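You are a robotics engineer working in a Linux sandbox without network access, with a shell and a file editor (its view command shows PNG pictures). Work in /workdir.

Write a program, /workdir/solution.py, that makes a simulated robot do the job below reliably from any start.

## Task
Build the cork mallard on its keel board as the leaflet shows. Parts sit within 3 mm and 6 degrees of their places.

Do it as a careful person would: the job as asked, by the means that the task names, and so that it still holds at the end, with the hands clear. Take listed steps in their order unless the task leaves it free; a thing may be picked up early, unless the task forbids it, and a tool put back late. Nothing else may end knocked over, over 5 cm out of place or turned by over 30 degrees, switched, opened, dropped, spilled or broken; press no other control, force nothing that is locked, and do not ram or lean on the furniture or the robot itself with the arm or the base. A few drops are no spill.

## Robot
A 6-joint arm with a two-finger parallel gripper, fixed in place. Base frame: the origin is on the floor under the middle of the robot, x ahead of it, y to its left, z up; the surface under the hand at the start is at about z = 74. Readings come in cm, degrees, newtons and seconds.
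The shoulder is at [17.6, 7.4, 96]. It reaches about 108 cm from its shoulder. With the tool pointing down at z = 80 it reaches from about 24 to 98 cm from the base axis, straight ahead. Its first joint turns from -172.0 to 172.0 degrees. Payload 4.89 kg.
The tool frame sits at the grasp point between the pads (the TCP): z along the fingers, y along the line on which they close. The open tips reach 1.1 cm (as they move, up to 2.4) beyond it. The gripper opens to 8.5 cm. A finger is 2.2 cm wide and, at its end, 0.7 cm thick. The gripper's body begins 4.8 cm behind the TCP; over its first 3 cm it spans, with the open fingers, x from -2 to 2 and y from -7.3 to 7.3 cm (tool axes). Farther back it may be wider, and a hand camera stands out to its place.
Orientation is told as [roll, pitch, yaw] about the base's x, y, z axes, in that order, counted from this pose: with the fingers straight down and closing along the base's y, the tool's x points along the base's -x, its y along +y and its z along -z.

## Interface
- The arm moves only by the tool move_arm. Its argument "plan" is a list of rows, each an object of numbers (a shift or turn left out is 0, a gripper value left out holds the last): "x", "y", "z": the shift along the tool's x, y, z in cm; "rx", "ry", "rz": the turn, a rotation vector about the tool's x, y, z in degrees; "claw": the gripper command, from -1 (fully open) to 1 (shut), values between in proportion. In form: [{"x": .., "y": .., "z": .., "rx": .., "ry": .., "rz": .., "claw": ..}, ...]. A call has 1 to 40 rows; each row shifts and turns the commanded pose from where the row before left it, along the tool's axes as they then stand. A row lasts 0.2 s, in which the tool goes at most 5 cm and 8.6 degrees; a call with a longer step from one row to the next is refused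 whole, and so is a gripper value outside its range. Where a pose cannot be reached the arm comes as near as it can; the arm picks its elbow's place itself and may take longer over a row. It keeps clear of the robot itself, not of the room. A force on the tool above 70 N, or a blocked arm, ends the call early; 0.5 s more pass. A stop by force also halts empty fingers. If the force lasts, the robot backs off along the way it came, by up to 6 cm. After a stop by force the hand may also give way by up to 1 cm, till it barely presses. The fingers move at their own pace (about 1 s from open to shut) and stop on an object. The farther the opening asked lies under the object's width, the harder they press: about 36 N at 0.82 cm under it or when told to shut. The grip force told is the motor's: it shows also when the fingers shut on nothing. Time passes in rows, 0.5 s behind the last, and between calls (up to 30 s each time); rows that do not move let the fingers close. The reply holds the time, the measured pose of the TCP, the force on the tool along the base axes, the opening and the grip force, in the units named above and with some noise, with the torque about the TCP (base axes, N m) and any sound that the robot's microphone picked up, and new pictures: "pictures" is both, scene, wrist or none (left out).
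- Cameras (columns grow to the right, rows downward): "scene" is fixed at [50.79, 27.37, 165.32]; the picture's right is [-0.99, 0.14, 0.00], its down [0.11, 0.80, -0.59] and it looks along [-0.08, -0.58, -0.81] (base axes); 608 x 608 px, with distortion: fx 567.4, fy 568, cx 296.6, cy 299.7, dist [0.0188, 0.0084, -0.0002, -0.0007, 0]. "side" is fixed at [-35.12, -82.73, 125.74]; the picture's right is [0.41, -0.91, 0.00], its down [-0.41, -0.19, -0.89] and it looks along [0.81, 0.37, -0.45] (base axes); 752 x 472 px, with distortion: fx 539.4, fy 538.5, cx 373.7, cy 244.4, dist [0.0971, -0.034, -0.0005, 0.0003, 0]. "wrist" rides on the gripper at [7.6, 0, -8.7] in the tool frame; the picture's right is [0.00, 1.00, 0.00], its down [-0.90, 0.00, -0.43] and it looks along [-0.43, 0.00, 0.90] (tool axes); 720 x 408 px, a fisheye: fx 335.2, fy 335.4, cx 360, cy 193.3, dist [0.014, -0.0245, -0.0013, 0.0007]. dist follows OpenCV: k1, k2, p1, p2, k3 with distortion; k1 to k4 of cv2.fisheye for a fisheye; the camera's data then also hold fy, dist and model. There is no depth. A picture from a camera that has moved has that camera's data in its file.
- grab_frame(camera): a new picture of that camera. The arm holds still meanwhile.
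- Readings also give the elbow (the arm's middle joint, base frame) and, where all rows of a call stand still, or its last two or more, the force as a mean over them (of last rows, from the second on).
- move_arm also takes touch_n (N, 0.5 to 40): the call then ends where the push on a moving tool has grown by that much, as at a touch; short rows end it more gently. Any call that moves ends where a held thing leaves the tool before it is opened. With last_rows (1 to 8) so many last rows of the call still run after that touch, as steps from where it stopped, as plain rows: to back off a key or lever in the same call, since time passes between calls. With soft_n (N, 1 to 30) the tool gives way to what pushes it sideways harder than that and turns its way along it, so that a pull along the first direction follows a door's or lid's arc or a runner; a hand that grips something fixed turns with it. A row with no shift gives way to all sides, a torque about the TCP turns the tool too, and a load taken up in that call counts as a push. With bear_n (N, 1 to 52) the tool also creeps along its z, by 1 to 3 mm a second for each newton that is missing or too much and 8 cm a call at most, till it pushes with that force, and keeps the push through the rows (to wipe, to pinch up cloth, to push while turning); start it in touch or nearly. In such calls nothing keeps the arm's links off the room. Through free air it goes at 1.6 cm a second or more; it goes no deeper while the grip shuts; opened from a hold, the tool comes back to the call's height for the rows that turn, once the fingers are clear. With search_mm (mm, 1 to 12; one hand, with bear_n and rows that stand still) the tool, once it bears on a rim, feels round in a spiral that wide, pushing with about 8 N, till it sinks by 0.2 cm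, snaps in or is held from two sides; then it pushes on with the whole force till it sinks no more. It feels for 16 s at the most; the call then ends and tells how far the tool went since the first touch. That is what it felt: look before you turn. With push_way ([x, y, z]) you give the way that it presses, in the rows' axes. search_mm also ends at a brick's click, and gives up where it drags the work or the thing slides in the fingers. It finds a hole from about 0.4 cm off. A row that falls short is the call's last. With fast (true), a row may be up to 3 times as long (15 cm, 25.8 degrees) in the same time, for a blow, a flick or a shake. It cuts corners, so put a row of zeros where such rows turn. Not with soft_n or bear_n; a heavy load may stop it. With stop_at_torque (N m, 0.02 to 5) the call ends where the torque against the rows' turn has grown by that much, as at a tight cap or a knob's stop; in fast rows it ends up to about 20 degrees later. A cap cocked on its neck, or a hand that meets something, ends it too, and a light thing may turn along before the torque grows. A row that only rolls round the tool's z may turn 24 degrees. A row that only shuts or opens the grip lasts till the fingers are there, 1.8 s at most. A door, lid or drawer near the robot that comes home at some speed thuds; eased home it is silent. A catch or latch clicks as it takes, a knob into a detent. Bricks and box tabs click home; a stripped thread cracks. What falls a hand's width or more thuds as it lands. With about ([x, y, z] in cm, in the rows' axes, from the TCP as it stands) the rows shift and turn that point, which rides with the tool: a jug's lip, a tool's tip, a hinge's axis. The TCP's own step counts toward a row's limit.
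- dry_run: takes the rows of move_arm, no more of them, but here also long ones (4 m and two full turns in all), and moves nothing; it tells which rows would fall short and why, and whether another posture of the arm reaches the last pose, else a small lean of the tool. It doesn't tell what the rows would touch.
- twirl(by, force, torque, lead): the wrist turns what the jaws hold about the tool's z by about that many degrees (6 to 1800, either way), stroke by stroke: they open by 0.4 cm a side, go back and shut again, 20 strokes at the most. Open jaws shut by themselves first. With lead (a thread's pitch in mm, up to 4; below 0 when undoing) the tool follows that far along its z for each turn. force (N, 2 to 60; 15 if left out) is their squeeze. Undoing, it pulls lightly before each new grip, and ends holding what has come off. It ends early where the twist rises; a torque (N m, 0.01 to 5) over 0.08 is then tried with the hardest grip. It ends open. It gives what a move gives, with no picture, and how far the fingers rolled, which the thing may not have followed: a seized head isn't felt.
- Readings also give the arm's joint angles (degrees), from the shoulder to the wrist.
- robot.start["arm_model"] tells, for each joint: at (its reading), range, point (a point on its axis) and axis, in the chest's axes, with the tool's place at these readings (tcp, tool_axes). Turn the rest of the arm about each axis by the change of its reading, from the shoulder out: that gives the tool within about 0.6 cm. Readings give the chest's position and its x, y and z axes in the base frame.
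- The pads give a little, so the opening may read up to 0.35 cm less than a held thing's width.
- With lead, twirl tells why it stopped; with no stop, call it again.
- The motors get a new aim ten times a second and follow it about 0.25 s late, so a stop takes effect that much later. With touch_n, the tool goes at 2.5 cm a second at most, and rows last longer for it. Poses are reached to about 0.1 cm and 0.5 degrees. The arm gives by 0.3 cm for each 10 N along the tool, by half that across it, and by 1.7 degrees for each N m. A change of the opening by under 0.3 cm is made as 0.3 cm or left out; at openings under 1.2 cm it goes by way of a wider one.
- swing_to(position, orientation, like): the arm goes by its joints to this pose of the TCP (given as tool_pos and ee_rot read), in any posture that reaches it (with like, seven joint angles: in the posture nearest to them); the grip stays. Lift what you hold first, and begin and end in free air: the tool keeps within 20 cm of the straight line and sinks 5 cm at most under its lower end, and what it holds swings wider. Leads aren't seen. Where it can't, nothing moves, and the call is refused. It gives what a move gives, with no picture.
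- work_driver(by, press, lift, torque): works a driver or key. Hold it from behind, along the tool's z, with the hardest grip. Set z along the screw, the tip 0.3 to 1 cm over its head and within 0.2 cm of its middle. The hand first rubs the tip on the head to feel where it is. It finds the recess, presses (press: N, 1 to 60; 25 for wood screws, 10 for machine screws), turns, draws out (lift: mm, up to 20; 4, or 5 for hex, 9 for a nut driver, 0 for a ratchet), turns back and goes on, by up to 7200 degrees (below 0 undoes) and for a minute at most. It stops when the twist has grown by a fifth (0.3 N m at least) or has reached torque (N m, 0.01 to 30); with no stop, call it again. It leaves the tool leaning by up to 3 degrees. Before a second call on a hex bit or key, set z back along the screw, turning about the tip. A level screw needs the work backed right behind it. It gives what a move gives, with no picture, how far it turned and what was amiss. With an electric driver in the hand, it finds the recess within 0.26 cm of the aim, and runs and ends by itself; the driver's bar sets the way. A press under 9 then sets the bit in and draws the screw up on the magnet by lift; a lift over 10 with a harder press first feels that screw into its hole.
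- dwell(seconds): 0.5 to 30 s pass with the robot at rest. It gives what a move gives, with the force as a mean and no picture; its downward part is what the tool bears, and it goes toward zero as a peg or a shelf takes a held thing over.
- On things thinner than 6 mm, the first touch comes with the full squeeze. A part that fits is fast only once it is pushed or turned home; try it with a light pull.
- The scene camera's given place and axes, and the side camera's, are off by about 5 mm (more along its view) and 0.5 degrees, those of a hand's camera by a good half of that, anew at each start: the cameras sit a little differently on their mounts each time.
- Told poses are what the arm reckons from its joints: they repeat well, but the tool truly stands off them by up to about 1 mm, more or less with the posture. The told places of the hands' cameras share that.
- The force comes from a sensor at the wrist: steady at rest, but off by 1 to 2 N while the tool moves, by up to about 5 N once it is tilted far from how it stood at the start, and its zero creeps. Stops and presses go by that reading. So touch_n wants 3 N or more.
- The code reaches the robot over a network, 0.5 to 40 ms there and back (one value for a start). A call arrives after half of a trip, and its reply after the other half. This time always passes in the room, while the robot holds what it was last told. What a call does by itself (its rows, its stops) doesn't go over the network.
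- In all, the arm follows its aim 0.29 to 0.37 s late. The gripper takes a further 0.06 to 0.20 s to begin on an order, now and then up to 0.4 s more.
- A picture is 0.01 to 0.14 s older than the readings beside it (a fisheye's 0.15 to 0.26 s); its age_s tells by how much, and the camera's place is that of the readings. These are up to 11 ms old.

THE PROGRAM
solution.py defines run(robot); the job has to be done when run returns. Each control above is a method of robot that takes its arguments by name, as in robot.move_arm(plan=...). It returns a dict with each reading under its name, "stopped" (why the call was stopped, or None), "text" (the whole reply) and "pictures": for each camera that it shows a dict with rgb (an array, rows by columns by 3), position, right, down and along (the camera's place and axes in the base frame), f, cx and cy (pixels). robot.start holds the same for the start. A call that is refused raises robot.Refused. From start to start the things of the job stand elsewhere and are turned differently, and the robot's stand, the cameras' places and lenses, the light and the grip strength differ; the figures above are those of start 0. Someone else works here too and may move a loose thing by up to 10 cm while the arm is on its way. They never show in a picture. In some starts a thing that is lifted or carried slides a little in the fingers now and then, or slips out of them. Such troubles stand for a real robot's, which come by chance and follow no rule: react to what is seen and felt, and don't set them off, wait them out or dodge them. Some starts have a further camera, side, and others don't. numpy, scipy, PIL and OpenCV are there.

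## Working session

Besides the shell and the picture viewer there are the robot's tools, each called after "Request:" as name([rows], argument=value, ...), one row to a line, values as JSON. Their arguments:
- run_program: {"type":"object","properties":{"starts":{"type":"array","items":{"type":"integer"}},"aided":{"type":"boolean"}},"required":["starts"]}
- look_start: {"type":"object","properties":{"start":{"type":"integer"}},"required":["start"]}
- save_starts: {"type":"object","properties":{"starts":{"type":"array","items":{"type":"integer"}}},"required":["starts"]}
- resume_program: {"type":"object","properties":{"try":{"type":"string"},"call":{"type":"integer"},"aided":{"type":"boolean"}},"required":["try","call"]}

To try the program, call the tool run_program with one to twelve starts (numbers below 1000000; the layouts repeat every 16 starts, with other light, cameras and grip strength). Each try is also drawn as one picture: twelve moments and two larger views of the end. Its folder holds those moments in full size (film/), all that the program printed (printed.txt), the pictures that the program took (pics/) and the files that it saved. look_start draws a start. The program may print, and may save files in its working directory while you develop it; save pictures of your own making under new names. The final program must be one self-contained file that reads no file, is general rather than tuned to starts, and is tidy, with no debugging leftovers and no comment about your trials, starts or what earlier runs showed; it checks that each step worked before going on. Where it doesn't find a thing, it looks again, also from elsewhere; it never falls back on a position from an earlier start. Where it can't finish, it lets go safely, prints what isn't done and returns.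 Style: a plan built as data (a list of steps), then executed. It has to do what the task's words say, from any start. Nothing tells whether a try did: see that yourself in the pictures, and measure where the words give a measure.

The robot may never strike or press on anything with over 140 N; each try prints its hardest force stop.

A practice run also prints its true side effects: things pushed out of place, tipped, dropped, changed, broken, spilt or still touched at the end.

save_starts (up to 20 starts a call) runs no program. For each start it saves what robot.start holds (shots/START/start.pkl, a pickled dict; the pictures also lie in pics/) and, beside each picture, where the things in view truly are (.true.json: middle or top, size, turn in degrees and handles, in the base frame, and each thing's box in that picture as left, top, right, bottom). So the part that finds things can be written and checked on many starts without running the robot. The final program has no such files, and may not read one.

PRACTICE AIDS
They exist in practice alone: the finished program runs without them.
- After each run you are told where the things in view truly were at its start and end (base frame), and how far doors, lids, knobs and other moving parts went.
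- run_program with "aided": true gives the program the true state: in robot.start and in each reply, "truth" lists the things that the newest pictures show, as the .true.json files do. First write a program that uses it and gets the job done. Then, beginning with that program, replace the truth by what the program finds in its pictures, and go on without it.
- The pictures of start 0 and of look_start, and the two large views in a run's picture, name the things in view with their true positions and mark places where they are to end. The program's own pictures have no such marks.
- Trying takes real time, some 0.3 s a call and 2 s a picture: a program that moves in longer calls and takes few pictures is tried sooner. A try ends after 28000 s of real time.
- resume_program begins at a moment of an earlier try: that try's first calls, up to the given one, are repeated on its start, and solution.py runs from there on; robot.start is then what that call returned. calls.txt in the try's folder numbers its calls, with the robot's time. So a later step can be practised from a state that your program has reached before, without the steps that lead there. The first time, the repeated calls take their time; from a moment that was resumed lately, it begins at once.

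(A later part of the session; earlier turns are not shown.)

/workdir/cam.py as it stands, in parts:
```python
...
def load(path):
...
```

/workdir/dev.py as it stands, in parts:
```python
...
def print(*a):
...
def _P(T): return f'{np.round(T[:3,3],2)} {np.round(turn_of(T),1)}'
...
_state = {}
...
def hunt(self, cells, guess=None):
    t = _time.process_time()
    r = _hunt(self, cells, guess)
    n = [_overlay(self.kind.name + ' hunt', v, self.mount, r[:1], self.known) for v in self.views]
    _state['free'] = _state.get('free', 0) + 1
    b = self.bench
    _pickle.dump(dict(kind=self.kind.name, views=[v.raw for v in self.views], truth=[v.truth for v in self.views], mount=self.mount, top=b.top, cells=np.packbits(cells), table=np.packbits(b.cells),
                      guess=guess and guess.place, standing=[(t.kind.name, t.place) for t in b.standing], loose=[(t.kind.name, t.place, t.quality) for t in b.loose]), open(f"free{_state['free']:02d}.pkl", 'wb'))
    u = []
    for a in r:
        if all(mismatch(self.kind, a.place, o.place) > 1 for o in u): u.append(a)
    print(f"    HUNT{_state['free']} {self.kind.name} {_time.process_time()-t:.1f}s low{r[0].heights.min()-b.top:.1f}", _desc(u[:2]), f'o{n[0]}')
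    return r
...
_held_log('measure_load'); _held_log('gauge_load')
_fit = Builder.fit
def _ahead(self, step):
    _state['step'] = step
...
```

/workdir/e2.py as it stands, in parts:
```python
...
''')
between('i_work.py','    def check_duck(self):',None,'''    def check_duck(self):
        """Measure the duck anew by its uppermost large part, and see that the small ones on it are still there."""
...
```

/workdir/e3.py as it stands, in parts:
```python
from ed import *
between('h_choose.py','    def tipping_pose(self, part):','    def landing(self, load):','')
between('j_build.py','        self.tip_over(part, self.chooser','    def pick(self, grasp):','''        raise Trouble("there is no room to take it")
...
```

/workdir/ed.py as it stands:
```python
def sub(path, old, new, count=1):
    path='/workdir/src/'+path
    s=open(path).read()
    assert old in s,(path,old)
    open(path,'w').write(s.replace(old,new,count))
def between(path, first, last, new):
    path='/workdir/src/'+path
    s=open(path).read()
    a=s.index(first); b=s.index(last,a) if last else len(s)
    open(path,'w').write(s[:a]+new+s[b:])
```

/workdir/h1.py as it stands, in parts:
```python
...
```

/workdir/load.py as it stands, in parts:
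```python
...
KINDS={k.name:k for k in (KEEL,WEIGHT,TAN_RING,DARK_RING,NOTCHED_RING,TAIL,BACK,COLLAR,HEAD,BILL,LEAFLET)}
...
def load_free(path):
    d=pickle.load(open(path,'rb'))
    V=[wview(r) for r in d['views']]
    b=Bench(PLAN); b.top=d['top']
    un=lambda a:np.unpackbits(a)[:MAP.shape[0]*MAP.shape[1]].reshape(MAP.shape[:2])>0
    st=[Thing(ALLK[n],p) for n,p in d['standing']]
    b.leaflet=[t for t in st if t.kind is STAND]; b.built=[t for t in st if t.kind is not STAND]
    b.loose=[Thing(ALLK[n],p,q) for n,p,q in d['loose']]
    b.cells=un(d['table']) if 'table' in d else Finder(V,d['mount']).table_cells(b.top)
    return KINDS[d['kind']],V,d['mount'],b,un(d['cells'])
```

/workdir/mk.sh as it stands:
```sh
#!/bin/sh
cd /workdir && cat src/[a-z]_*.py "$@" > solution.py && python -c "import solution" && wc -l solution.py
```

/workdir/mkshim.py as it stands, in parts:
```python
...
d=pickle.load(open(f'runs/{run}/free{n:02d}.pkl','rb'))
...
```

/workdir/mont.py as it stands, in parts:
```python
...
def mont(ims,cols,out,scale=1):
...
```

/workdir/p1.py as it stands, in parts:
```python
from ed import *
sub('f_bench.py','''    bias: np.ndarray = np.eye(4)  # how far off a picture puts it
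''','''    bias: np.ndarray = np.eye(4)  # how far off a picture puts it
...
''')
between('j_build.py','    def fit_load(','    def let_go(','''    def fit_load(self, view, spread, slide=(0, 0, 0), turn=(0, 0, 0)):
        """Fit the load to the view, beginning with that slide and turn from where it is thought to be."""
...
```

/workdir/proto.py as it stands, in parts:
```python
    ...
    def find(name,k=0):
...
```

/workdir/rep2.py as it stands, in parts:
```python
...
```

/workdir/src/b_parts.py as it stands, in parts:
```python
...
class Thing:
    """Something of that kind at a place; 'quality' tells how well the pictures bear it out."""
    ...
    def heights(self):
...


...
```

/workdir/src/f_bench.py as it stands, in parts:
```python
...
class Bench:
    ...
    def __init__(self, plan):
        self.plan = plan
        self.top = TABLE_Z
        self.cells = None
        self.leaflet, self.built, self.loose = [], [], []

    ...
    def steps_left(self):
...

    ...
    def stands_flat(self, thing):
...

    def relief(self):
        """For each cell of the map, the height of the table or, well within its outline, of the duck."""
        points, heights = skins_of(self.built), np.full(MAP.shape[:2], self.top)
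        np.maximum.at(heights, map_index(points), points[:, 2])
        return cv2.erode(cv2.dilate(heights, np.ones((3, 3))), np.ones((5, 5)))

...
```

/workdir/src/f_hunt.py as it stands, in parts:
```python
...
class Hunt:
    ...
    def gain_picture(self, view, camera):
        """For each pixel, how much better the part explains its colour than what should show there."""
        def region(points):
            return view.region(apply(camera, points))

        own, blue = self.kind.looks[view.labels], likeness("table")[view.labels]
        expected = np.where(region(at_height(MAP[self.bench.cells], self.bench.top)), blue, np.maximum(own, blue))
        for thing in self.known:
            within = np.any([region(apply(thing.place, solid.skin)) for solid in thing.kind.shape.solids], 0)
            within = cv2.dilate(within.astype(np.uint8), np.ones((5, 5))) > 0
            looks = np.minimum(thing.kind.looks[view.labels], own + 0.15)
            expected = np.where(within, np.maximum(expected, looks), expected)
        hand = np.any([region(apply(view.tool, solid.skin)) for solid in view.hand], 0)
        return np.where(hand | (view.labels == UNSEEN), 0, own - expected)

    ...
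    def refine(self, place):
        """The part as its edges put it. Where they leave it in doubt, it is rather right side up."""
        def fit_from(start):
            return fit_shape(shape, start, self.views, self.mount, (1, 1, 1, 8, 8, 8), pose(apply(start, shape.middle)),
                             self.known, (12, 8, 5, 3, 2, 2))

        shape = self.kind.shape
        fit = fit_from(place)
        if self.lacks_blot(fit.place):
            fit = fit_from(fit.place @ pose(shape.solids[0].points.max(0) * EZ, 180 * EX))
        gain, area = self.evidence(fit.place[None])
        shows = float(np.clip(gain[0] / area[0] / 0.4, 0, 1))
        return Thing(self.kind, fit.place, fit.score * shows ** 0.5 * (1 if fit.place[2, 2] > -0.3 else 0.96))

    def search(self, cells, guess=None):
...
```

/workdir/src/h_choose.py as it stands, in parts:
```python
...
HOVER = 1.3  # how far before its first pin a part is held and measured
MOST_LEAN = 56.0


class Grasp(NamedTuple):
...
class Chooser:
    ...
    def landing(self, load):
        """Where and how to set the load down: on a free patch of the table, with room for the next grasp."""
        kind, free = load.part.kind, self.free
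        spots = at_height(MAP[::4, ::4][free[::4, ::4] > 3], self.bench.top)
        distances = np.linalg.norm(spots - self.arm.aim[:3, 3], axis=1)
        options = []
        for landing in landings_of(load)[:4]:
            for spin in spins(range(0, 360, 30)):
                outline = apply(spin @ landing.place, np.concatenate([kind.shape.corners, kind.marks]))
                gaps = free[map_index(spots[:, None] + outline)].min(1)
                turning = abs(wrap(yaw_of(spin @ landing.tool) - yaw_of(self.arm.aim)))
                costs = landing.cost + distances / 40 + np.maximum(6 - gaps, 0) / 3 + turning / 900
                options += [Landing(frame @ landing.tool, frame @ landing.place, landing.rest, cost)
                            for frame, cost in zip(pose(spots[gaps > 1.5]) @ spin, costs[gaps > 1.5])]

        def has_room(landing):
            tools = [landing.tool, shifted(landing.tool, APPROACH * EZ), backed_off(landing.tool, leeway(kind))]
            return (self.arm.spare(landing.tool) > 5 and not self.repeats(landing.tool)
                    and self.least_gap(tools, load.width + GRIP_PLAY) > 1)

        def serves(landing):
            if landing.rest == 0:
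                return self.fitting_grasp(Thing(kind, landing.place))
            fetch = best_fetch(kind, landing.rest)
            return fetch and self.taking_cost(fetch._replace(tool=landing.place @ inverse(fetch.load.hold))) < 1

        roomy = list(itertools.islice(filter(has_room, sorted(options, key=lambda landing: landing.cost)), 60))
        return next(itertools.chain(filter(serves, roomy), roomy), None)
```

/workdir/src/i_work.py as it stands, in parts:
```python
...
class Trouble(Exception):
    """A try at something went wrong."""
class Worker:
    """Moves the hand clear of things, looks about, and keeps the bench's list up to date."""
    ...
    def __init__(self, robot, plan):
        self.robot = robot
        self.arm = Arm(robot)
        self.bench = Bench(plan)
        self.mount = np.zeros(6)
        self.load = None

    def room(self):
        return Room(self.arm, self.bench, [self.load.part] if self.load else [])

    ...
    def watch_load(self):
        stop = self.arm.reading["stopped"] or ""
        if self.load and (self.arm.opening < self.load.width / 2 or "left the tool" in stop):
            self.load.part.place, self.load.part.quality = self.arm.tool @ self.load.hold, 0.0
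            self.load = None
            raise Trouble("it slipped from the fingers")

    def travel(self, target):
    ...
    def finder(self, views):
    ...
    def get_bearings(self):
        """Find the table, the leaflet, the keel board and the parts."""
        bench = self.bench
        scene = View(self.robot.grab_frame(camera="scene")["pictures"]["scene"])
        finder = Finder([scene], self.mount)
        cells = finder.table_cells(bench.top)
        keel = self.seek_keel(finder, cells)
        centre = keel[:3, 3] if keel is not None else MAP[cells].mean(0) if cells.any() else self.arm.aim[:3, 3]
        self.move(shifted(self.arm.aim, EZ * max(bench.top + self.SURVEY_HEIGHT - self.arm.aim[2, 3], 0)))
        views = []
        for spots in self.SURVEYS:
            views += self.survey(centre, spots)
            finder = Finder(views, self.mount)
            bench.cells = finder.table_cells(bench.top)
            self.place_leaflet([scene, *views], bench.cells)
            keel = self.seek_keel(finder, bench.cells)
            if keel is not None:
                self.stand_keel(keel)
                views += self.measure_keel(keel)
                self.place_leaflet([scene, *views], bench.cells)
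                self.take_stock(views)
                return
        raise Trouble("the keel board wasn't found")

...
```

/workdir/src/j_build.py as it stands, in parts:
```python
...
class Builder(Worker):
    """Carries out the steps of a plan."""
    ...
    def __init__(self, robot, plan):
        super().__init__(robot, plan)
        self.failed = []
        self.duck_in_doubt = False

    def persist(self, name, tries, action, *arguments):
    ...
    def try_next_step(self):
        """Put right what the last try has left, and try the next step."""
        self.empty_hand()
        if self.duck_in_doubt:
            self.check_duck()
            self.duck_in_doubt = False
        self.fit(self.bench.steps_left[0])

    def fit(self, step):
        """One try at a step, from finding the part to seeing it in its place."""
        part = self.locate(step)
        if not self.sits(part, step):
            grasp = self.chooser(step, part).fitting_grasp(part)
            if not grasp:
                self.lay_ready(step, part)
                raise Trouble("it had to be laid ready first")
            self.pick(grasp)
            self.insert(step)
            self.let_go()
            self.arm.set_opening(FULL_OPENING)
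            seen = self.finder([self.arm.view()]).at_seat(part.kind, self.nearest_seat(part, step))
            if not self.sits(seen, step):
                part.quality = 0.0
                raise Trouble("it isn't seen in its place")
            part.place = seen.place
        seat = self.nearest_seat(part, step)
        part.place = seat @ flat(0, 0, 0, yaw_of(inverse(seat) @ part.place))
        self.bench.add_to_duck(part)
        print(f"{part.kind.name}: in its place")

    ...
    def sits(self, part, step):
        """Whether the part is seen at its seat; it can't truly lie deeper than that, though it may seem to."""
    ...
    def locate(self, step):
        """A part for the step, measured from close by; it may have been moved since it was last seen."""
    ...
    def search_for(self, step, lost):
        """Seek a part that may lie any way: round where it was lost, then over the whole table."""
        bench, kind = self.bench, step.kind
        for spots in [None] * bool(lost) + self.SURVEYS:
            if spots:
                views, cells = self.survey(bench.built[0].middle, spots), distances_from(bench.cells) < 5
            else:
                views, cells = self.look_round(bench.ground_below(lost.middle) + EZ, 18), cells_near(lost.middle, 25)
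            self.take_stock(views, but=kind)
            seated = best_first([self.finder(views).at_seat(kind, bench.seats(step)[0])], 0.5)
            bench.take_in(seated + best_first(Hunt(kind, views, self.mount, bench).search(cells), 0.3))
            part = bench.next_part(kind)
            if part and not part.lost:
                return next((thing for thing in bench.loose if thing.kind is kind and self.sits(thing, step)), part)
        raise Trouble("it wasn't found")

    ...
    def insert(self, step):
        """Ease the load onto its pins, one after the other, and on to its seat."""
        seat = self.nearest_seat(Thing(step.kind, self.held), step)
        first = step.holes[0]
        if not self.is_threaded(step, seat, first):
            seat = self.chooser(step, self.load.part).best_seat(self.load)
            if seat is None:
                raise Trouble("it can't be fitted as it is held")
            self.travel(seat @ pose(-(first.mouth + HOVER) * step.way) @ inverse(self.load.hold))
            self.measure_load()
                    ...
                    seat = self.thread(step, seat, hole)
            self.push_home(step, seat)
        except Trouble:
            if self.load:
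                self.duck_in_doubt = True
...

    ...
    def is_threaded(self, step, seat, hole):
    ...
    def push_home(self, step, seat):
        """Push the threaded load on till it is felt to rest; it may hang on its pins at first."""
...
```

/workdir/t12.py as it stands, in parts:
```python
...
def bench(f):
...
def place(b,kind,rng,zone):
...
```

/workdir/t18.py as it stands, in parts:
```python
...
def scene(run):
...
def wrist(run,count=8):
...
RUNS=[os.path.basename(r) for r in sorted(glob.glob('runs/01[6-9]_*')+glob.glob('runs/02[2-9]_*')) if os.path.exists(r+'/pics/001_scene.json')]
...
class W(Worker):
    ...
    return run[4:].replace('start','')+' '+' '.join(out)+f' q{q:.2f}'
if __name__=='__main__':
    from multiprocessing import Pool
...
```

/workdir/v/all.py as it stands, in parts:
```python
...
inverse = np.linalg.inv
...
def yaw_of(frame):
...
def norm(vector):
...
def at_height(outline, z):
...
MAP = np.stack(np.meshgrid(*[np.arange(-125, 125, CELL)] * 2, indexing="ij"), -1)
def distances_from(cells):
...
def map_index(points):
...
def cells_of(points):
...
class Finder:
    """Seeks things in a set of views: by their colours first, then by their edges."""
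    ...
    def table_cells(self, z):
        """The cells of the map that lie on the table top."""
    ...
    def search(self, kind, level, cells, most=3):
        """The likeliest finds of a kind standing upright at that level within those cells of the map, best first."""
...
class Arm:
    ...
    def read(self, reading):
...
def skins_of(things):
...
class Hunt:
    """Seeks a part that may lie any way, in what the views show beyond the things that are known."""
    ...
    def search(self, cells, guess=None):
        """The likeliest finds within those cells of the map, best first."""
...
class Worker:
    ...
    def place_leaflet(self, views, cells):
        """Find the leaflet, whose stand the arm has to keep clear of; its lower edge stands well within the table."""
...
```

```bash
cd /workdir && python rep2.py 027_start93 | tail -40; python rep2.py 027_start73 | tail -22
```

```text
notched cork ring: it wasn't found where it seemed to be
   HUNT15 low7.5 [q0.85 [ 55. -48.87 84.87] yaw171 tilt28, q0.45 yaw171 tilt178] o109
   HUNT16 low7.5 [q0.89 [ 55.03 -48.86 84.95] yaw171 tilt29, q0.48 yaw171 tilt173] o112
OK notched cork ring
DROP tail board row 12/18  [-5.66 -5.62 10.8 ]
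   HUNT17 low-0.3 [q0.79 [ 47.15 -32.69 75.31] yaw125 tilt2, q0.60 yaw126 tilt165] o128
OK tail board
DROP cork back row 18/33  [-16.5   -4.83  13.08]
   HUNT18 low-0.2 [q0.91 [ 68.94 -25.4 75.61] yaw150 tilt178, q0.74 yaw150 tilt2] o145
   HUNT19 low-0.1 [q0.89 [ 69.05 -25.46 75.66] yaw150 tilt178, q0.73 yaw150 tilt2] o148
   fetching_grasp 0.2s None 
   fetching_grasp 1.0s cost14.05 lean52 
   fetching_grasp 1.0s cost14.06 lean52 
   HUNT20 low-0.1 [q0.90 [ 69.57 -24.52 75.65] yaw150 tilt178, q0.73 yaw150 tilt2] o153
   HUNT21 low-0.1 [q0.87 [ 69.58 -24.52 75.66] yaw150 tilt178, q0.71 yaw150 tilt2] o156
   fetching_grasp 0.2s None 
   fetching_grasp 0.9s cost14.05 lean52 
   fetching_grasp 0.9s cost14.07 lean52 
   HUNT22 low-0.1 [q0.91 [ 69.86 -23.98 76.06] yaw151 tilt141, q0.46 yaw-33 tilt146] o161
   HUNT23 low-0.1 [q0.91 [ 69.87 -23.99 76.05] yaw151 tilt141, q0.51 yaw-33 tilt138] o164
   fetching_grasp 1.2s cost13.92 lean51 
   landing 0.4s cost7.05 lean49 
   HUNT24 low-0.1 [q0.95 [ 72.68 -26.77 75.66] yaw154 tilt0, q0.44 yaw156 tilt168] o171
OK cork back
DROP neck collar row 15/19  [ 7.86 -1.47 11.76]
   HUNT25 low-0.4 [q0.91 [ 47.12 -44.74 74.22] yaw24 tilt5, q0.91 yaw-154 tilt5] o188
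   HUNT26 low0.0 [q0.93 [ 47.25 -44.78 74.43] yaw-155 tilt0, q0.93 yaw26 tilt0] o191
OK neck collar
DROP mallard head row 12/23  [20.43 13.25 14.25]
   HUNT27 low-0.1 [q0.82 [ 48.78 -86.23 75.88] yaw77 tilt86, q0.54 yaw74 tilt85] o205
   HUNT28 low-0.1 [q0.80 [ 48.75 -86.17 75.88] yaw77 tilt85, q0.42 yaw-101 tilt84] o208
   fetching_grasp 1.5s cost8.17 lean32 
   landing 0.9s cost3.86 lean45 
   HUNT29 low-0.1 [q0.82 [ 46.08 -86.11 76.89] yaw151 tilt0, q0.60 yaw155 tilt21] o215
OK mallard head
DROP bill row 14/24  [ 1.62  8.93 16.15]
   HUNT30 low-0.2 [q0.90 [ 60.25 -63.85 74.78] yaw-74 tilt5, q0.73 yaw-72 tilt162] o232
   HUNT31 low-0.0 [q0.90 [ 60.2 -63.85 74.85] yaw-73 tilt1, q0.60 yaw-73 tilt163] o235
OK bill
The mallard is built.
notched cork ring: it wasn't found
   HUNT30 low-0.2 [q0.03 [ 15.76 -108.67 79.26] yaw-53 tilt94, q0.03 yaw70 tilt154] o203
   HUNT31 low-1.6 [q0.05 [58.32 -3.09 77.04] yaw-122 tilt154, q0.05 yaw-120 tilt32] o208
   HUNT32 low14.7 [q0.04 [ 6.18 -70.08 90.14] yaw141 tilt6, q0.03 yaw135 tilt176] o213
notched cork ring: it wasn't found
   HUNT33 low0.5 [q0.04 [ 15.9 -102.91 82.37] yaw-32 tilt79, q0.02 yaw-48 tilt121] o219
   HUNT34 low-0.1 [q0.05 [ 8.01 -95.88 80.79] yaw125 tilt76, q0.05 yaw140 tilt170] o224
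   HUNT35 low-1.9 [q0.02 [ 30.73 -34.13 76.72] yaw42 tilt44, q0.02 yaw-145 tilt162] o229
notched cork ring: it wasn't found
   HUNT36 low2.3 [q0.03 [ 4.48 -97.42 82.26] yaw-34 tilt122, q0.02 yaw53 tilt49] o235
   HUNT37 low-1.6 [q0.05 [59.09 -3.59 78.31] yaw-122 tilt32, q0.05 yaw-122 tilt157] o240
   HUNT38 low-1.9 [q0.03 [ 31.06 -32. 74.95] yaw-142 tilt160, q0.03 yaw-8 tilt79] o245
notched cork ring: it wasn't found
   HUNT39 low1.3 [q0.03 [ 8.13 -101.03 81.47] yaw-40 tilt116, q0.02 yaw141 tilt7] o251
   HUNT40 low-0.2 [q0.07 [ 5.96 -95.55 79.32] yaw137 tilt75, q0.06 yaw-43 tilt76] o256
   HUNT41 low-2.5 [q0.03 [ 32.11 -34.54 84.38] yaw-61 tilt80, q0.02 yaw-65 tilt100] o261
notched cork ring: it wasn't found
   HUNT42 low-0.5 [q0.03 [ 8.68 -103.62 86.06] yaw-156 tilt100, q0.03 yaw-29 tilt108] o267
   HUNT43 low0.4 [q0.05 [57.41 -6.82 81.22] yaw-138 tilt142, q0.04 yaw50 tilt145] o272
   HUNT44 low-2.0 [q0.02 [ 25.99 -33.74 74.23] yaw-163 tilt172, q0.01 yaw-164 tilt12] o277
notched cork ring: it wasn't found
Not fitted: notched cork ring, tail board, cork back, neck collar, mallard head, bill
```

```bash
cd /workdir && cat > t20.py <<'EOF'
from t18 import *
def cells_im(run):
    w=W(); S=scene(run); V=wrist(run)
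    a=Finder([S],w.mount).table_cells(74); b=Finder(V[:3],w.mount).table_cells(74); c=Finder([S]+V[:3],w.mount).table_cells(74)
    w.place_leaflet([S]+V,b)
    im=np.zeros(MAP.shape[:2]+(3,),np.uint8); im[...,2]=a*150; im[...,1]=b*150; im[...,0]=c*150
    im[map_index(skins_of(w.bench.leaflet))]=255
    im=im[150:333,0:230]
    im=cv2.resize(im,None,fx=1.3,fy=1.3,interpolation=cv2.INTER_NEAREST)
    cv2.putText(im,run,(3,14),0,.45,(0,255,255),1)
    return im
if __name__=='__main__':
    from multiprocessing import Pool
    R=Pool(2).map(cells_im,RUNS[-20:])
    mont(R,5,'v/m.png',1)
EOF
time python t20.py
```

```text
real	0m35.202s
user	0m56.690s
sys	0m2.872s
```

View /workdir/v/m.png

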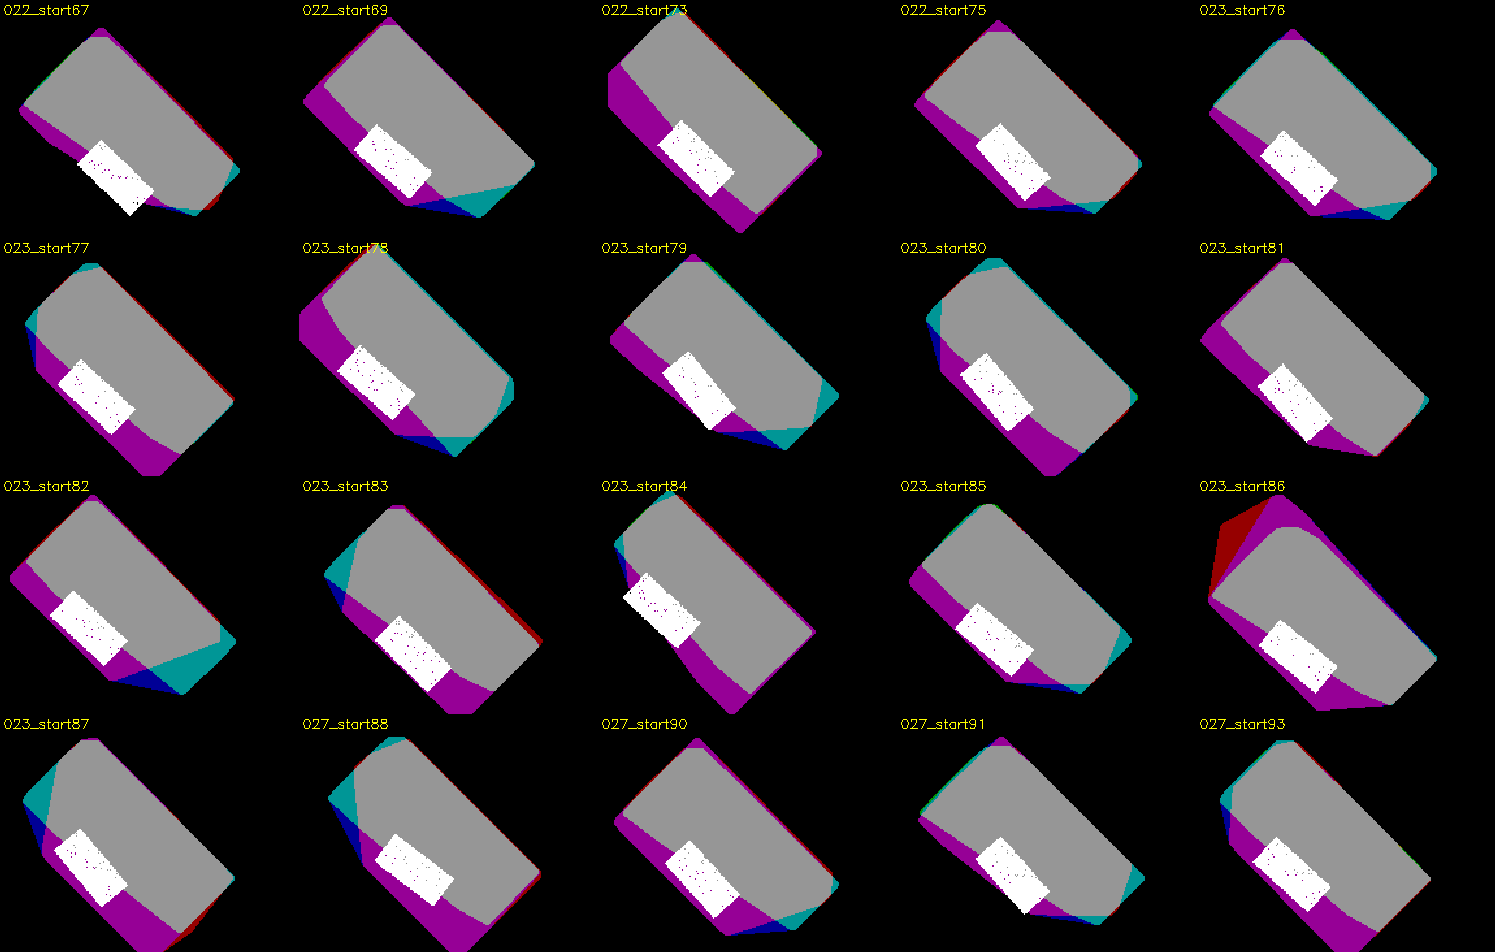

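```bash
cd /workdir && cp -r src old/src_027 && cat > e1.py <<'EOF'
from ed import *
sub('f_bench.py','''        self.cells = None
''','''        self.cells = None  # of the map: those that surely lie on the table
        self.outer_cells = None  # and those that may
''')
sub('f_bench.py','''    def relief(self):''','''    def gap_to_duck(self, thing):
        """How far the thing is from the duck, seen from above."""
        return distances_from(cells_of(skins_of(self.built)))[map_index(skins_of([thing]))].min()

    def lies_on_duck(self, thing):
        return self.gap_to_duck(thing) < 1 and not self.stands_flat(thing)

    def relief(self):''')
sub('f_hunt.py','''        expected = np.where(region(at_height(MAP[self.bench.cells], self.bench.top)), blue, np.maximum(own, blue))
''','''        table = region(at_height(MAP[self.bench.outer_cells], self.bench.top))
        expected = np.where(table, blue, np.maximum(own, blue))
''')
sub('f_hunt.py','''        """The part as its edges put it. Where they leave it in doubt, it is rather right side up."""''',
 '''        """The part as its edges put it. It is rather right side up, the more so where it hasn't fallen far."""''')
sub('f_hunt.py','''        return Thing(self.kind, fit.place, fit.score * shows ** 0.5 * (1 if fit.place[2, 2] > -0.3 else 0.96))
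''','''        find = Thing(self.kind, fit.place, fit.score * shows ** 0.5)
        if find.tilt > 107:
            find.quality *= 0.96 if find.heights.min() < self.bench.top + 2 else 0.8
        return find
''')
sub('i_work.py','''        self.load = None

    def room''','''        self.load = None
        self.duck_in_doubt = False

    def room''')
sub('i_work.py','''            self.load.part.place, self.load.part.quality = self.arm.tool @ self.load.hold, 0.0
            self.load = None
''','''            self.load.part.place, self.load.part.quality = self.arm.tool @ self.load.hold, 0.0
            self.duck_in_doubt |= self.bench.gap_to_duck(self.load.part) < 4
            self.load = None
''')
sub('i_work.py','''            bench.cells = finder.table_cells(bench.top)
''','''            bench.cells = finder.table_cells(bench.top)
            bench.outer_cells = bench.cells | Finder([scene, *views], self.mount).table_cells(bench.top)
''')
sub('i_work.py','''        bench = self.bench
        anchor =''','''        bench, self.duck_in_doubt = self.bench, False
        anchor =''')
sub('j_build.py','''        self.failed = []
        self.duck_in_doubt = False
''','''        self.failed = []
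''')
sub('j_build.py','''        if self.duck_in_doubt:
            self.check_duck()
            self.duck_in_doubt = False
        self.fit(self.bench.steps_left[0])

    def fit(self, step):
        """One try at a step, from finding the part to seeing it in its place."""
        part = self.locate(step)
        if not self.sits(part, step):
''','''        step = self.bench.steps_left[0]
        part = self.locate(step)
        if self.duck_in_doubt and not self.bench.lies_on_duck(part):
            self.check_duck()
        else:
            self.fit(step, part)

    def fit(self, step, part):
        """One try at a step, till the part is seen in its place. One that has fallen into it is pushed home."""
        if self.duck_in_doubt or not self.sits(part, step):
''')
sub('j_build.py','''        if not self.is_threaded(step, seat, first):
            seat =''','''        if not self.is_threaded(step, seat, first):
            if self.duck_in_doubt:
                raise Trouble("it is put aside till the duck has been checked")
            seat =''')
sub('j_build.py','''            self.push_home(step, seat)
        except''','''            self.push_home(step, seat)
            self.duck_in_doubt = False
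        except''')
sub('j_build.py','''distances_from(bench.cells) < 5''','''distances_from(bench.outer_cells) < 5''')
EOF
python e1.py && grep -n "class Thing" -A28 src/b_parts.py
python - <<'EOF'
import re
s=open('/workdir/dev.py').read()
s=s.replace('''_fit = Builder.fit
''','''_fit = Builder.try_next_step
''').replace('''def fit(self, step):
    _state['step'] = step
    print(f'== {step.kind.name} cpu {_time.process_time()-_T0:.0f}')
    return _fit(self, step)
Builder.fit = fit''','''def fit(self):
    step = _state['step'] = self.bench.steps_left[0]
    print(f'== {step.kind.name} cpu {_time.process_time()-_T0:.0f}', 'doubt' * bool(self.duck_in_doubt))
    return _fit(self)
Builder.try_next_step = fit
_check = Worker.check_duck
def check_duck(self):
    n, K = len(self.bench.built), self.bench.built[1].place
    _check(self)
    print(f'CHECKED lost {n - len(self.bench.built)} moved {_P(inverse(K) @ self.bench.built[1].place)}')
Worker.check_duck = check_duck''').replace("table=np.packbits(b.cells),","table=np.packbits(b.cells), outer=np.packbits(b.outer_cells),")
open('/workdir/dev.py','w').write(s)
s=open('/workdir/load.py').read()
s=s.replace("    return KINDS[d['kind']],V","    b.outer_cells=un(d['outer']) if 'outer' in d else b.cells\n    return KINDS[d['kind']],V")
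open('/workdir/load.py','w').write(s)
EOF
cat mkshim.py; ls runs/027_start73/*.pkl | head -50 | tr '\n' ' '
```

```text
235:class Thing:
236-    """Something of that kind at a place; 'quality' tells how well the pictures bear it out."""
237-    kind: Kind
238-    place: np.ndarray
239-    quality: float = 0.0
240-
241-    @property
242-    def lost(self):
243-        return self.quality == 0
244-
245-    @property
246-    def middle(self):
247-        return apply(self.place, self.kind.shape.middle)
248-
249-    @property
250-    def tilt(self):
251-        return angle_between(self.place[:3, 2], EZ)
252-
253-    @property
254-    def heights(self):
255-        return apply(self.place, self.kind.shape.corners)[:, 2]
256-
257-
258-def best_first(things, least=0.0):
259-    return sorted((thing for thing in things if thing.quality >= least), key=lambda thing: -thing.quality)
"""mkshim.py RUN freeNN: writes shim.py, which restores the bench as it was at that hunt; prints the call to resume at."""
import sys,pickle,base64,re,zlib
run,n=sys.argv[1],int(sys.argv[2]); start=int(run.split('start')[1])
d=pickle.load(open(f'runs/{run}/free{n:02d}.pkl','rb'))
st=pickle.load(open(f'shots/{start}/start.pkl','rb'))
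state={k:d[k] for k in ('mount','top','table','standing','loose')}
state['start']={k:st[k] for k in ('arm_model','chest position')}
blob=base64.b64encode(zlib.compress(pickle.dumps(state))).decode()
open('shim.py','w').write(f'''
import base64 as _b, zlib as _z
_S = _pickle.loads(_z.decompress(_b.b64decode("{blob}")))
def _bearings(self):
    kinds = {{k.name: k for k in (KEEL, CRADLE, STAND, *[s.kind for s in PLAN])}}
    b = self.bench; b.top = _S['top']; self.mount = _S['mount']
    b.cells = np.unpackbits(_S['table'])[:MAP.shape[0] * MAP.shape[1]].reshape(MAP.shape[:2]) > 0
    st = [Thing(kinds[n], p, 1.0) for n, p in _S['standing']]
    b.leaflet = [t for t in st if t.kind is STAND]; b.built = [t for t in st if t.kind is not STAND]
    b.loose = [Thing(kinds[n], p, q) for n, p, q in _S['loose']]
Worker.get_bearings = _bearings
_run2 = run
def run(robot):
    for k, v in _S['start'].items(): robot.start.setdefault(k, v)
    _run2(robot)
''')
t=0
for l in open(f'runs/{run}/log.txt'):
    m=re.match(r' +m *\d+ t(\d+)',l)
    if m: t=int(m[1])
    if l.startswith(f'    HUNT{n} '): break
print([l.strip() for l in open(f'runs/{run}/calls.txt') if t<float(l.split()[1])<t+3])
runs/027_start73/free01.pkl runs/027_start73/free02.pkl runs/027_start73/free03.pkl runs/027_start73/free04.pkl runs/027_start73/free05.pkl runs/027_start73/free06.pkl runs/027_start73/free07.pkl runs/027_start73/free08.pkl runs/027_start73/free09.pkl runs/027_start73/free10.pkl runs/027_start73/free11.pkl runs/027_start73/free12.pkl runs/027_start73/free13.pkl runs/027_start73/free14.pkl runs/027_start73/free15.pkl runs/027_start73/free16.pkl runs/027_start73/free17.pkl runs/027_start73/free18.pkl runs/027_start73/free19.pkl runs/027_start73/free20.pkl runs/027_start73/free21.pkl runs/027_start73/free22.pkl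 runs/027_start73/free23.pkl runs/027_start73/free24.pkl runs/027_start73/free25.pkl runs/027_start73/free26.pkl runs/027_start73/free27.pkl runs/027_start73/free28.pkl runs/027_start73/free29.pkl runs/027_start73/free30.pkl runs/027_start73/free31.pkl runs/027_start73/free32.pkl runs/027_start73/free33.pkl runs/027_start73/free34.pkl runs/027_start73/free35.pkl runs/027_start73/free36.pkl runs/027_start73/free37.pkl runs/027_start73/free38.pkl runs/027_start73/free39.pkl runs/027_start73/free40.pkl runs/027_start73/free41.pkl runs/027_start73/free42.pkl runs/027_start73/free43.pkl runs/027_start73/free44.pkl 
```

```bash
cd /workdir && sed -i "s/    b.cells = np.unpackbits(_S\['table'\])\(.*\)$/    b.cells = np.unpackbits(_S['table'])\1\n    b.outer_cells = distances_from(b.cells) < 15\n    self.duck_in_doubt = DOUBT/" mkshim.py && sed -i "s/^_S = _pickle/DOUBT = {int(len(sys.argv) > 3)} > 0\n_S = _pickle/" mkshim.py && grep -n "DOUBT\|outer" mkshim.py; python rep2.py 027_start73 | head -32 | cut -c1-120
cat > t21.py <<'EOF'
from t18 import *
run='027_start73'
S=scene(run); V3=wrist(run)[:3]
outer=Finder([S]+V3,np.zeros(6)).table_cells(74)
for n in sys.argv[1:]:
    kind,V,mount,b,cells=load_free(f'runs/{run}/free{n}.pkl')
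    b.outer_cells=b.cells|outer
    H=Hunt(kind,V,mount,b); r=H.search(distances_from(b.outer_cells)<5)
    print(n,len(V),[f'q{a.quality:.2f} {a.middle} yaw{yaw_of(a.place):.0f} tilt{a.tilt:.0f}' for a in r[:2]])
EOF
python t21.py 30 31 32; python h1.py 027_start66/free07 027_start66/free08
```

```text
11:DOUBT = {int(len(sys.argv) > 3)} > 0
17:    b.outer_cells = distances_from(b.cells) < 15
18:    self.duck_in_doubt = DOUBT
##### 027_start73
DROP ballast weight row 31/33  [ 2.4  -0.    5.82]
   HUNT1 low-0.1 [q0.85 [ 65.16 -46.99 74.57] yaw86 tilt1, q0.85 yaw167 tilt2] o15
OK ballast weight
DROP ballast weight row 12/22  [ 6.55  3.47 11.99]
   HUNT2 low4.0 [q0.85 [ 42.88 -57.47 78.78] yaw-118 tilt3, q0.84 yaw59 tilt3] o31
   HUNT3 low4.2 [q0.78 [ 42.88 -57.44 78.88] yaw-109 tilt0, q0.76 yaw-45 tilt0] o34
OK ballast weight
DROP tan cork ring row 19/23  [ 2.8  -1.18 12.21]
   HUNT4 low-1.0 [q0.48 [ 43.87 -49.26 77.44] yaw55 tilt32, q0.39 yaw51 tilt148] o49
   HUNT5 low-0.1 [q0.89 [ 43.74 -49.41 77.43] yaw-129 tilt32, q0.40 yaw55 tilt32] o52
OK tan cork ring
DROP dark cork ring row 10/21  [-24.57   5.44  12.19]
   HUNT6 low-0.2 [q0.91 [ 69.46 -43.49 76.18] yaw-132 tilt10, q0.78 yaw-132 tilt169] o68
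   HUNT7 low-0.2 [q0.90 [ 69.45 -43.48 76.21] yaw-132 tilt10, q0.75 yaw-132 tilt169] o71
OK dark cork ring
DROP notched cork ring row 20/25  [ 5.15  2.88 12.09]
   HUNT8 low-0.3 [q0.79 [ 56.97 -68.9 75.68] yaw-153 tilt174, q0.55 yaw-153 tilt166] o87
   HUNT9 low-0.2 [q0.82 [ 56.9 -68.87 75.79] yaw-153 tilt174, q0.47 yaw26 tilt176] o90
   fetching_grasp 2.9s cost17.24 lean40 
   landing 0.5s cost12.08 lean60 
   HUNT10 low-0.3 [q0.88 [ 33.89 -96.54 74.7 ] yaw109 tilt179, q0.38 yaw-77 tilt178] o97
   HUNT11 low-0.2 [q0.84 [ 33.85 -96.55 74.75] yaw108 tilt179, q0.45 yaw-72 tilt178] o100
   fetching_grasp 0.7s cost18.70 lean45 
   landing 0.5s cost11.56 lean60 
   HUNT12 low1.5 [q0.03 [ 2.29 -93.99 81.87] yaw140 tilt107, q0.03 yaw-43 tilt107] o107
   HUNT13 low-0.4 [q0.05 [ 4.43 -96.35 79.08] yaw-44 tilt92, q0.05 yaw150 tilt103] o112
   HUNT14 low-1.9 [q0.03 [ 30.72 -34.38 76.68] yaw44 tilt47, q0.03 yaw-146 tilt167] o117
notched cork ring: it wasn't found
   HUNT15 low-0.2 [q0.03 [ 9.06 -96.85 82.2 ] yaw-61 tilt81, q0.02 yaw120 tilt83] o123
   HUNT16 low0.6 [q0.05 [56.68 -6.21 80.68] yaw-125 tilt143, q0.04 yaw-122 tilt39] o128
   HUNT17 low-2.3 [q0.03 [ 21.79 -41.1 75.19] yaw-141 tilt155, q0.02 yaw-155 tilt167] o133
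30 3 ['q0.93 [  47.39 -102.73   74.58] yaw-148 tilt1', 'q0.93 [  47.4  -102.74   74.57] yaw-149 tilt1']
31 3 ['q0.06 [  19.43 -112.47   79.16] yaw-42 tilt106', 'q0.04 [  20.04 -115.4    77.93] yaw-48 tilt153']
32 4 ['q0.69 [  47.44 -102.72   74.49] yaw-148 tilt1', 'q0.69 [  47.46 -102.73   74.47] yaw-149 tilt1']
027_start66/free07 dark cork ring 0.3 3.2s
   q0.76 g60/128 [ 56.59 -48.08  80.66] yaw-135 tilt0 low5.8
   q0.67 g56/125 [ 56.61 -48.1   80.43] yaw-135 tilt179 low5.5
   q0.63 g58/128 [ 56.78 -47.9   80.65] yaw-135 tilt2 low5.4
   q0.30 g39/120 [ 57.63 -47.13  80.56] yaw-136 tilt167 low3.5
027_start66/free08 dark cork ring 0.3 4.2s
   q0.73 g62/127 [ 56.61 -48.07  80.69] yaw-135 tilt0 low5.8
   q0.63 g57/122 [ 56.61 -48.1   80.51] yaw-135 tilt179 low5.5
   q0.27 g41/127 [ 56.88 -47.99  80.5 ] yaw42 tilt8 low4.2
   q0.25 g35/127 [ 54.65 -49.98  80.73] yaw45 tilt2 low5.4
```

```bash
cd /workdir && cat > e2.py <<'EOF'
from ed import *
sub('h_choose.py','''        distances = np.linalg.norm(spots - self.arm.aim[:3, 3], axis=1)
''','''        remoteness = np.linalg.norm(spots - self.arm.aim[:3, 3], axis=1) / 40
        remoteness += np.maximum(np.linalg.norm((spots - self.arm.base)[:, :2], axis=1) - EASY_REACH, 0) / 10
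''')
sub('h_choose.py','landing.cost + distances / 40 +','landing.cost + remoteness +')
sub('h_choose.py','''MOST_LEAN = 56.0
''','''MOST_LEAN = 56.0
EASY_REACH = 80.0  # a part set down farther from the base may topple out of reach
''')
EOF
python e2.py; python -c "
import pickle;d=pickle.load(open('shots/0/start.pkl','rb'));print(d['arm_model']['point'][0],d['chest position'])"
python mkshim.py 027_start66 7 doubt && ./mk.sh dev.py shim.py; grep -n -A8 "DROP dark" runs/027_start66/log.txt | cut -c1-150 | head -12
```

```text
[6.0, 0.0, 0.0] [0.0, -0.02, 96.0]
['168 396.7 s move_arm']
2371 solution.py
245:DROP dark cork ring row 22/23 at [ 56.6  -48.05  88.92] keel-frame [ 0.2  -0.   10.73]
246-      m  2 t382 [59.13, -51.26, 90.76] [-0.4, 0.1, 45.5] d[0. 0. 0.] [ 0.  0. -0.] F[-0.26 -0.25  0.53] w3.78   
247-      m  2 t384 [59.13, -51.26, 90.76] [-0.4, 0.1, 45.5] d[0. 0. 0.] [ 0.  0. -0.] F[-0.3  -0.3   0.54] w0.0   
248-dark cork ring: it slipped from the fingers
249-== dark cork ring cpu 70
250-      m  4 t385 [56.47, -47.97, 98.91] [0.0, -0.3, 59.5] d[-0.04  0.06 -0.03] [ 0.3 -0.2 -0.5] F[-0.1 -0.3  0.1] w0.0   
251-      m  2 t387 [56.47, -47.97, 98.92] [0.0, -0.3, 59.8] d[-0.04  0.06 -0.02] [ 0.3 -0.2 -0.2] F[-0.1  -0.17  0.04] w8.51   
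252-      m 12 t392 [56.46, -47.98, 98.92] [0.0, 0.0, -30.4] d[-0.05  0.05 -0.02] [-0.   0.  -0.4] F[ 0.  -0.1  0.3] w8.51   
253-      m 12 t396 [56.46, -47.99, 98.93] [-0.1, 0.0, -120.2] d[-0.05  0.04 -0.01] [ 0.1  0.1 -0.2] F[-0.3 -0.5 -0.1] w8.51   
```

Request:
save_starts(starts=[93,90])

```text
shots/93: start.pkl, pics/000_scene.true.json, pics/000_wrist.true.json, pics/000_side.true.json
shots/90: start.pkl, pics/000_scene.true.json, pics/000_wrist.true.json, pics/000_side.true.json
```

Request:
resume_program(try="027_start66", call=168)

```text
start 66: the program ran to its end; ended at 697 s after 162 calls; force stops 0; side effects: none; picture: runs/029_start66/film.png
truly, at the start (base frame, cm): ballast weight middle [43.7, -63.4, 74.7], turned -137.0 degrees; ballast weight middle [39.5, -56.5, 74.7], turned 44.0 degrees; tan cork ring middle [21.2, -64.6, 74.9], turned -132.0 degrees; dark cork ring middle [86.0, -34.6, 74.9], turned 122.0 degrees; notched cork ring middle [30.7, -77.7, 74.9], turned -133.0 degrees; tail board middle [44.0, -42.4, 75.5], turned -19.0 degrees; cork back middle [68.7, -18.2, 75.8], turned -128.0 degrees; neck collar middle [65.7, -56.3, 74.4], turned 130.0 degrees; mallard head middle [51.2, -68.2, 76.9], turned 171.0 degrees; bill middle [74.8, -48.5, 74.9], turned 97.0 degrees
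truly, at the end (base frame, cm): ballast weight middle [55.1, -49.6, 78.9], turned 74.0 degrees; ballast weight middle [58.7, -46.1, 78.9], turned 125.0 degrees; tan cork ring middle [56.6, -48.1, 79.1], turned -135.0 degrees; dark cork ring middle [56.7, -48.1, 80.8], turned -135.0 degrees; notched cork ring middle [56.6, -48.1, 82.5], turned -135.0 degrees; tail board middle [64.7, -40.1, 83.9], turned -135.0 degrees; cork back middle [56.6, -48.1, 85.2], turned -135.0 degrees; neck collar middle [51.1, -53.5, 84.7], turned 45.0 degrees; mallard head middle [50.6, -54.0, 88.1], turned -137.0 degrees; bill middle [47.7, -56.7, 88.6], turned -136.0 degrees; keel board middle [56.6, -48.0, 80.9], turned -135.0 degrees; leaflet middle [75.1, -74.4, 87.3], turned -133.0 degrees
The mallard is built.
```

```bash
cd /workdir && grep -v "^      m" runs/029_start66/log.txt | head -20 | cut -c1-170; python mkshim.py 027_start93 18 doubt && ./mk.sh dev.py shim.py
```

```text
    fitting_grasp 0.0s cost0.25 lean0 [ 42.32 -41.74  76.49] grip [-4.9 -0.   2.5] [ 0. -0.  0.]
    fitting_grasp 1.1s cost1.15 lean8 [ 65.81 -56.44  76.51] grip [ 0.   -0.27  2.51] [  6.3   6.3 -89.8]
    fitting_grasp 0.0s cost0.00 lean0 [ 50.82 -67.85  78.85] grip [1.   0.   4.86] [  0.  -0. 180.]
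    fitting_grasp 0.0s cost0.00 lean0 [ 74.77 -48.28  76.58] grip [ 1.6  -0.    2.71] [  0.  -0. 180.]
== dark cork ring cpu 1 doubt
      stock notched cork ring views=3 0.4s ['q0.69 [ 30.56 -77.95  74.87] yaw-134 tilt0'] 
      stock tail board views=3 0.5s ['q0.71 [ 44.02 -42.34  75.49] yaw-19 tilt0', 'q0.18 [98.28  1.68 75.49] yaw-139 tilt0', 'q0.12 [ 52.19 -13.81  75.49] yaw-48 tilt0'] 
      stock cork back views=3 0.5s ['q0.70 [ 68.88 -18.16  75.74] yaw-127 tilt0', 'q0.14 [ 73.66 -14.42  75.74] yaw29 tilt0', 'q0.11 [ 66.63 -12.93  75.74] yaw109 tilt0']
      stock neck collar views=3 0.7s ['q0.69 [ 65.68 -56.23  74.45] yaw41 tilt0', 'q0.29 [ 46.58 -43.21  74.45] yaw109 tilt0', 'q0.25 [ 41.85 -41.6   74.45] yaw20 tilt0']
      stock mallard head views=3 0.2s ['q0.72 [ 51.15 -67.97  76.97] yaw168 tilt0'] 
      stock bill views=3 0.1s ['q0.05 [ 24.58 -37.25  74.84] yaw-141 tilt0'] 
    refine dark cork ring q0.56 colour0.79 mid[-0.02  0.03  0.  ] [-0.02  0.03  0.  ] [ 0.   0.  -0.1] o1
    refine dark cork ring q0.63 colour0.79 mid[-0.01  0.03 -0.14] [-0.    0.02 -0.14] [-0.4 -0.1 -0.1] o2
    HUNT1 dark cork ring 4.4s low5.8 ['q0.71 [ 56.62 -48.06  80.67] yaw-135 tilt0', 'q0.65 [ 56.62 -48.11  80.47] yaw-135 tilt179'] o3
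    fitting_grasp 0.0s cost0.06 lean0 [ 59.38 -51.27  82.44] grip [0.5  4.2  2.67] [  0.   0. 180.]
    measu s0.68/0.68 change [-0.04 -0.03 -0.09] [0.1 0.  0.1] seat [-0.05  0.05 -0.07] [-0.3 -0.1 -0.1] o6
    gauge s0.68/0.68 change [-0.04 -0.03 -0.09] [0.1 0.  0.1] bias [0. 0. 0.] [0. 0. 0.] o7
    measu s0.68/0.68 change [-0.02 -0.   -0.03] [-0.  0.  0.] seat [-0.06  0.06 -0.06] [-0.3 -0.1 -0.1] o8
    refine dark cork ring q0.57 colour0.64 mid[0.06 0.07 0.  ] [0.06 0.07 0.  ] [ 0.  0. -0.] o9
    refine dark cork ring q0.59 colour0.63 mid[-0.    0.06 -0.05] [-0.    0.06 -0.05] [-0.1 -0.2 -0.1] o10
['320 784.4 s move_arm', '321 785.5 s move_arm']
2371 solution.py
```

Request:
resume_program(try="027_start93", call=321)

```text
start 93: the program ran to its end; ended at 1197 s after 192 calls; force stops 0; side effects: none; picture: runs/030_start93/film.png
truly, at the start (base frame, cm): ballast weight middle [53.1, -38.9, 74.7], turned -44.0 degrees; ballast weight middle [58.9, -67.9, 74.7], turned -159.0 degrees; tan cork ring middle [23.7, -58.3, 74.9], turned -137.0 degrees; dark cork ring middle [87.2, -29.4, 74.9], turned 70.0 degrees; notched cork ring middle [34.4, -78.7, 74.9], turned -49.0 degrees; tail board middle [41.2, -39.5, 75.5], turned -91.0 degrees; cork back middle [72.3, -18.7, 75.8], turned 40.0 degrees; neck collar middle [58.2, -29.7, 74.4], turned -133.0 degrees; mallard head middle [53.4, -84.7, 76.9], turned 147.0 degrees; bill middle [71.4, -50.2, 74.9], turned 78.0 degrees
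truly, at the end (base frame, cm): ballast weight middle [55.1, -49.6, 78.9], turned -119.0 degrees; ballast weight middle [58.5, -46.0, 78.9], turned -87.0 degrees; tan cork ring middle [56.6, -48.0, 79.1], turned -135.0 degrees; dark cork ring middle [56.7, -48.0, 80.8], turned -135.0 degrees; notched cork ring middle [56.6, -48.0, 82.5], turned -135.0 degrees; tail board middle [64.5, -40.0, 83.9], turned -135.0 degrees; cork back middle [56.6, -48.1, 85.2], turned -135.0 degrees; neck collar middle [51.1, -53.6, 84.7], turned 45.0 degrees; mallard head middle [50.8, -54.1, 88.1], turned -134.0 degrees; bill middle [47.9, -56.9, 88.6], turned -135.0 degrees; keel board middle [56.6, -48.0, 80.9], turned -135.0 degrees; leaflet middle [79.1, -70.0, 87.3], turned -133.0 degrees
The mallard is built.
```

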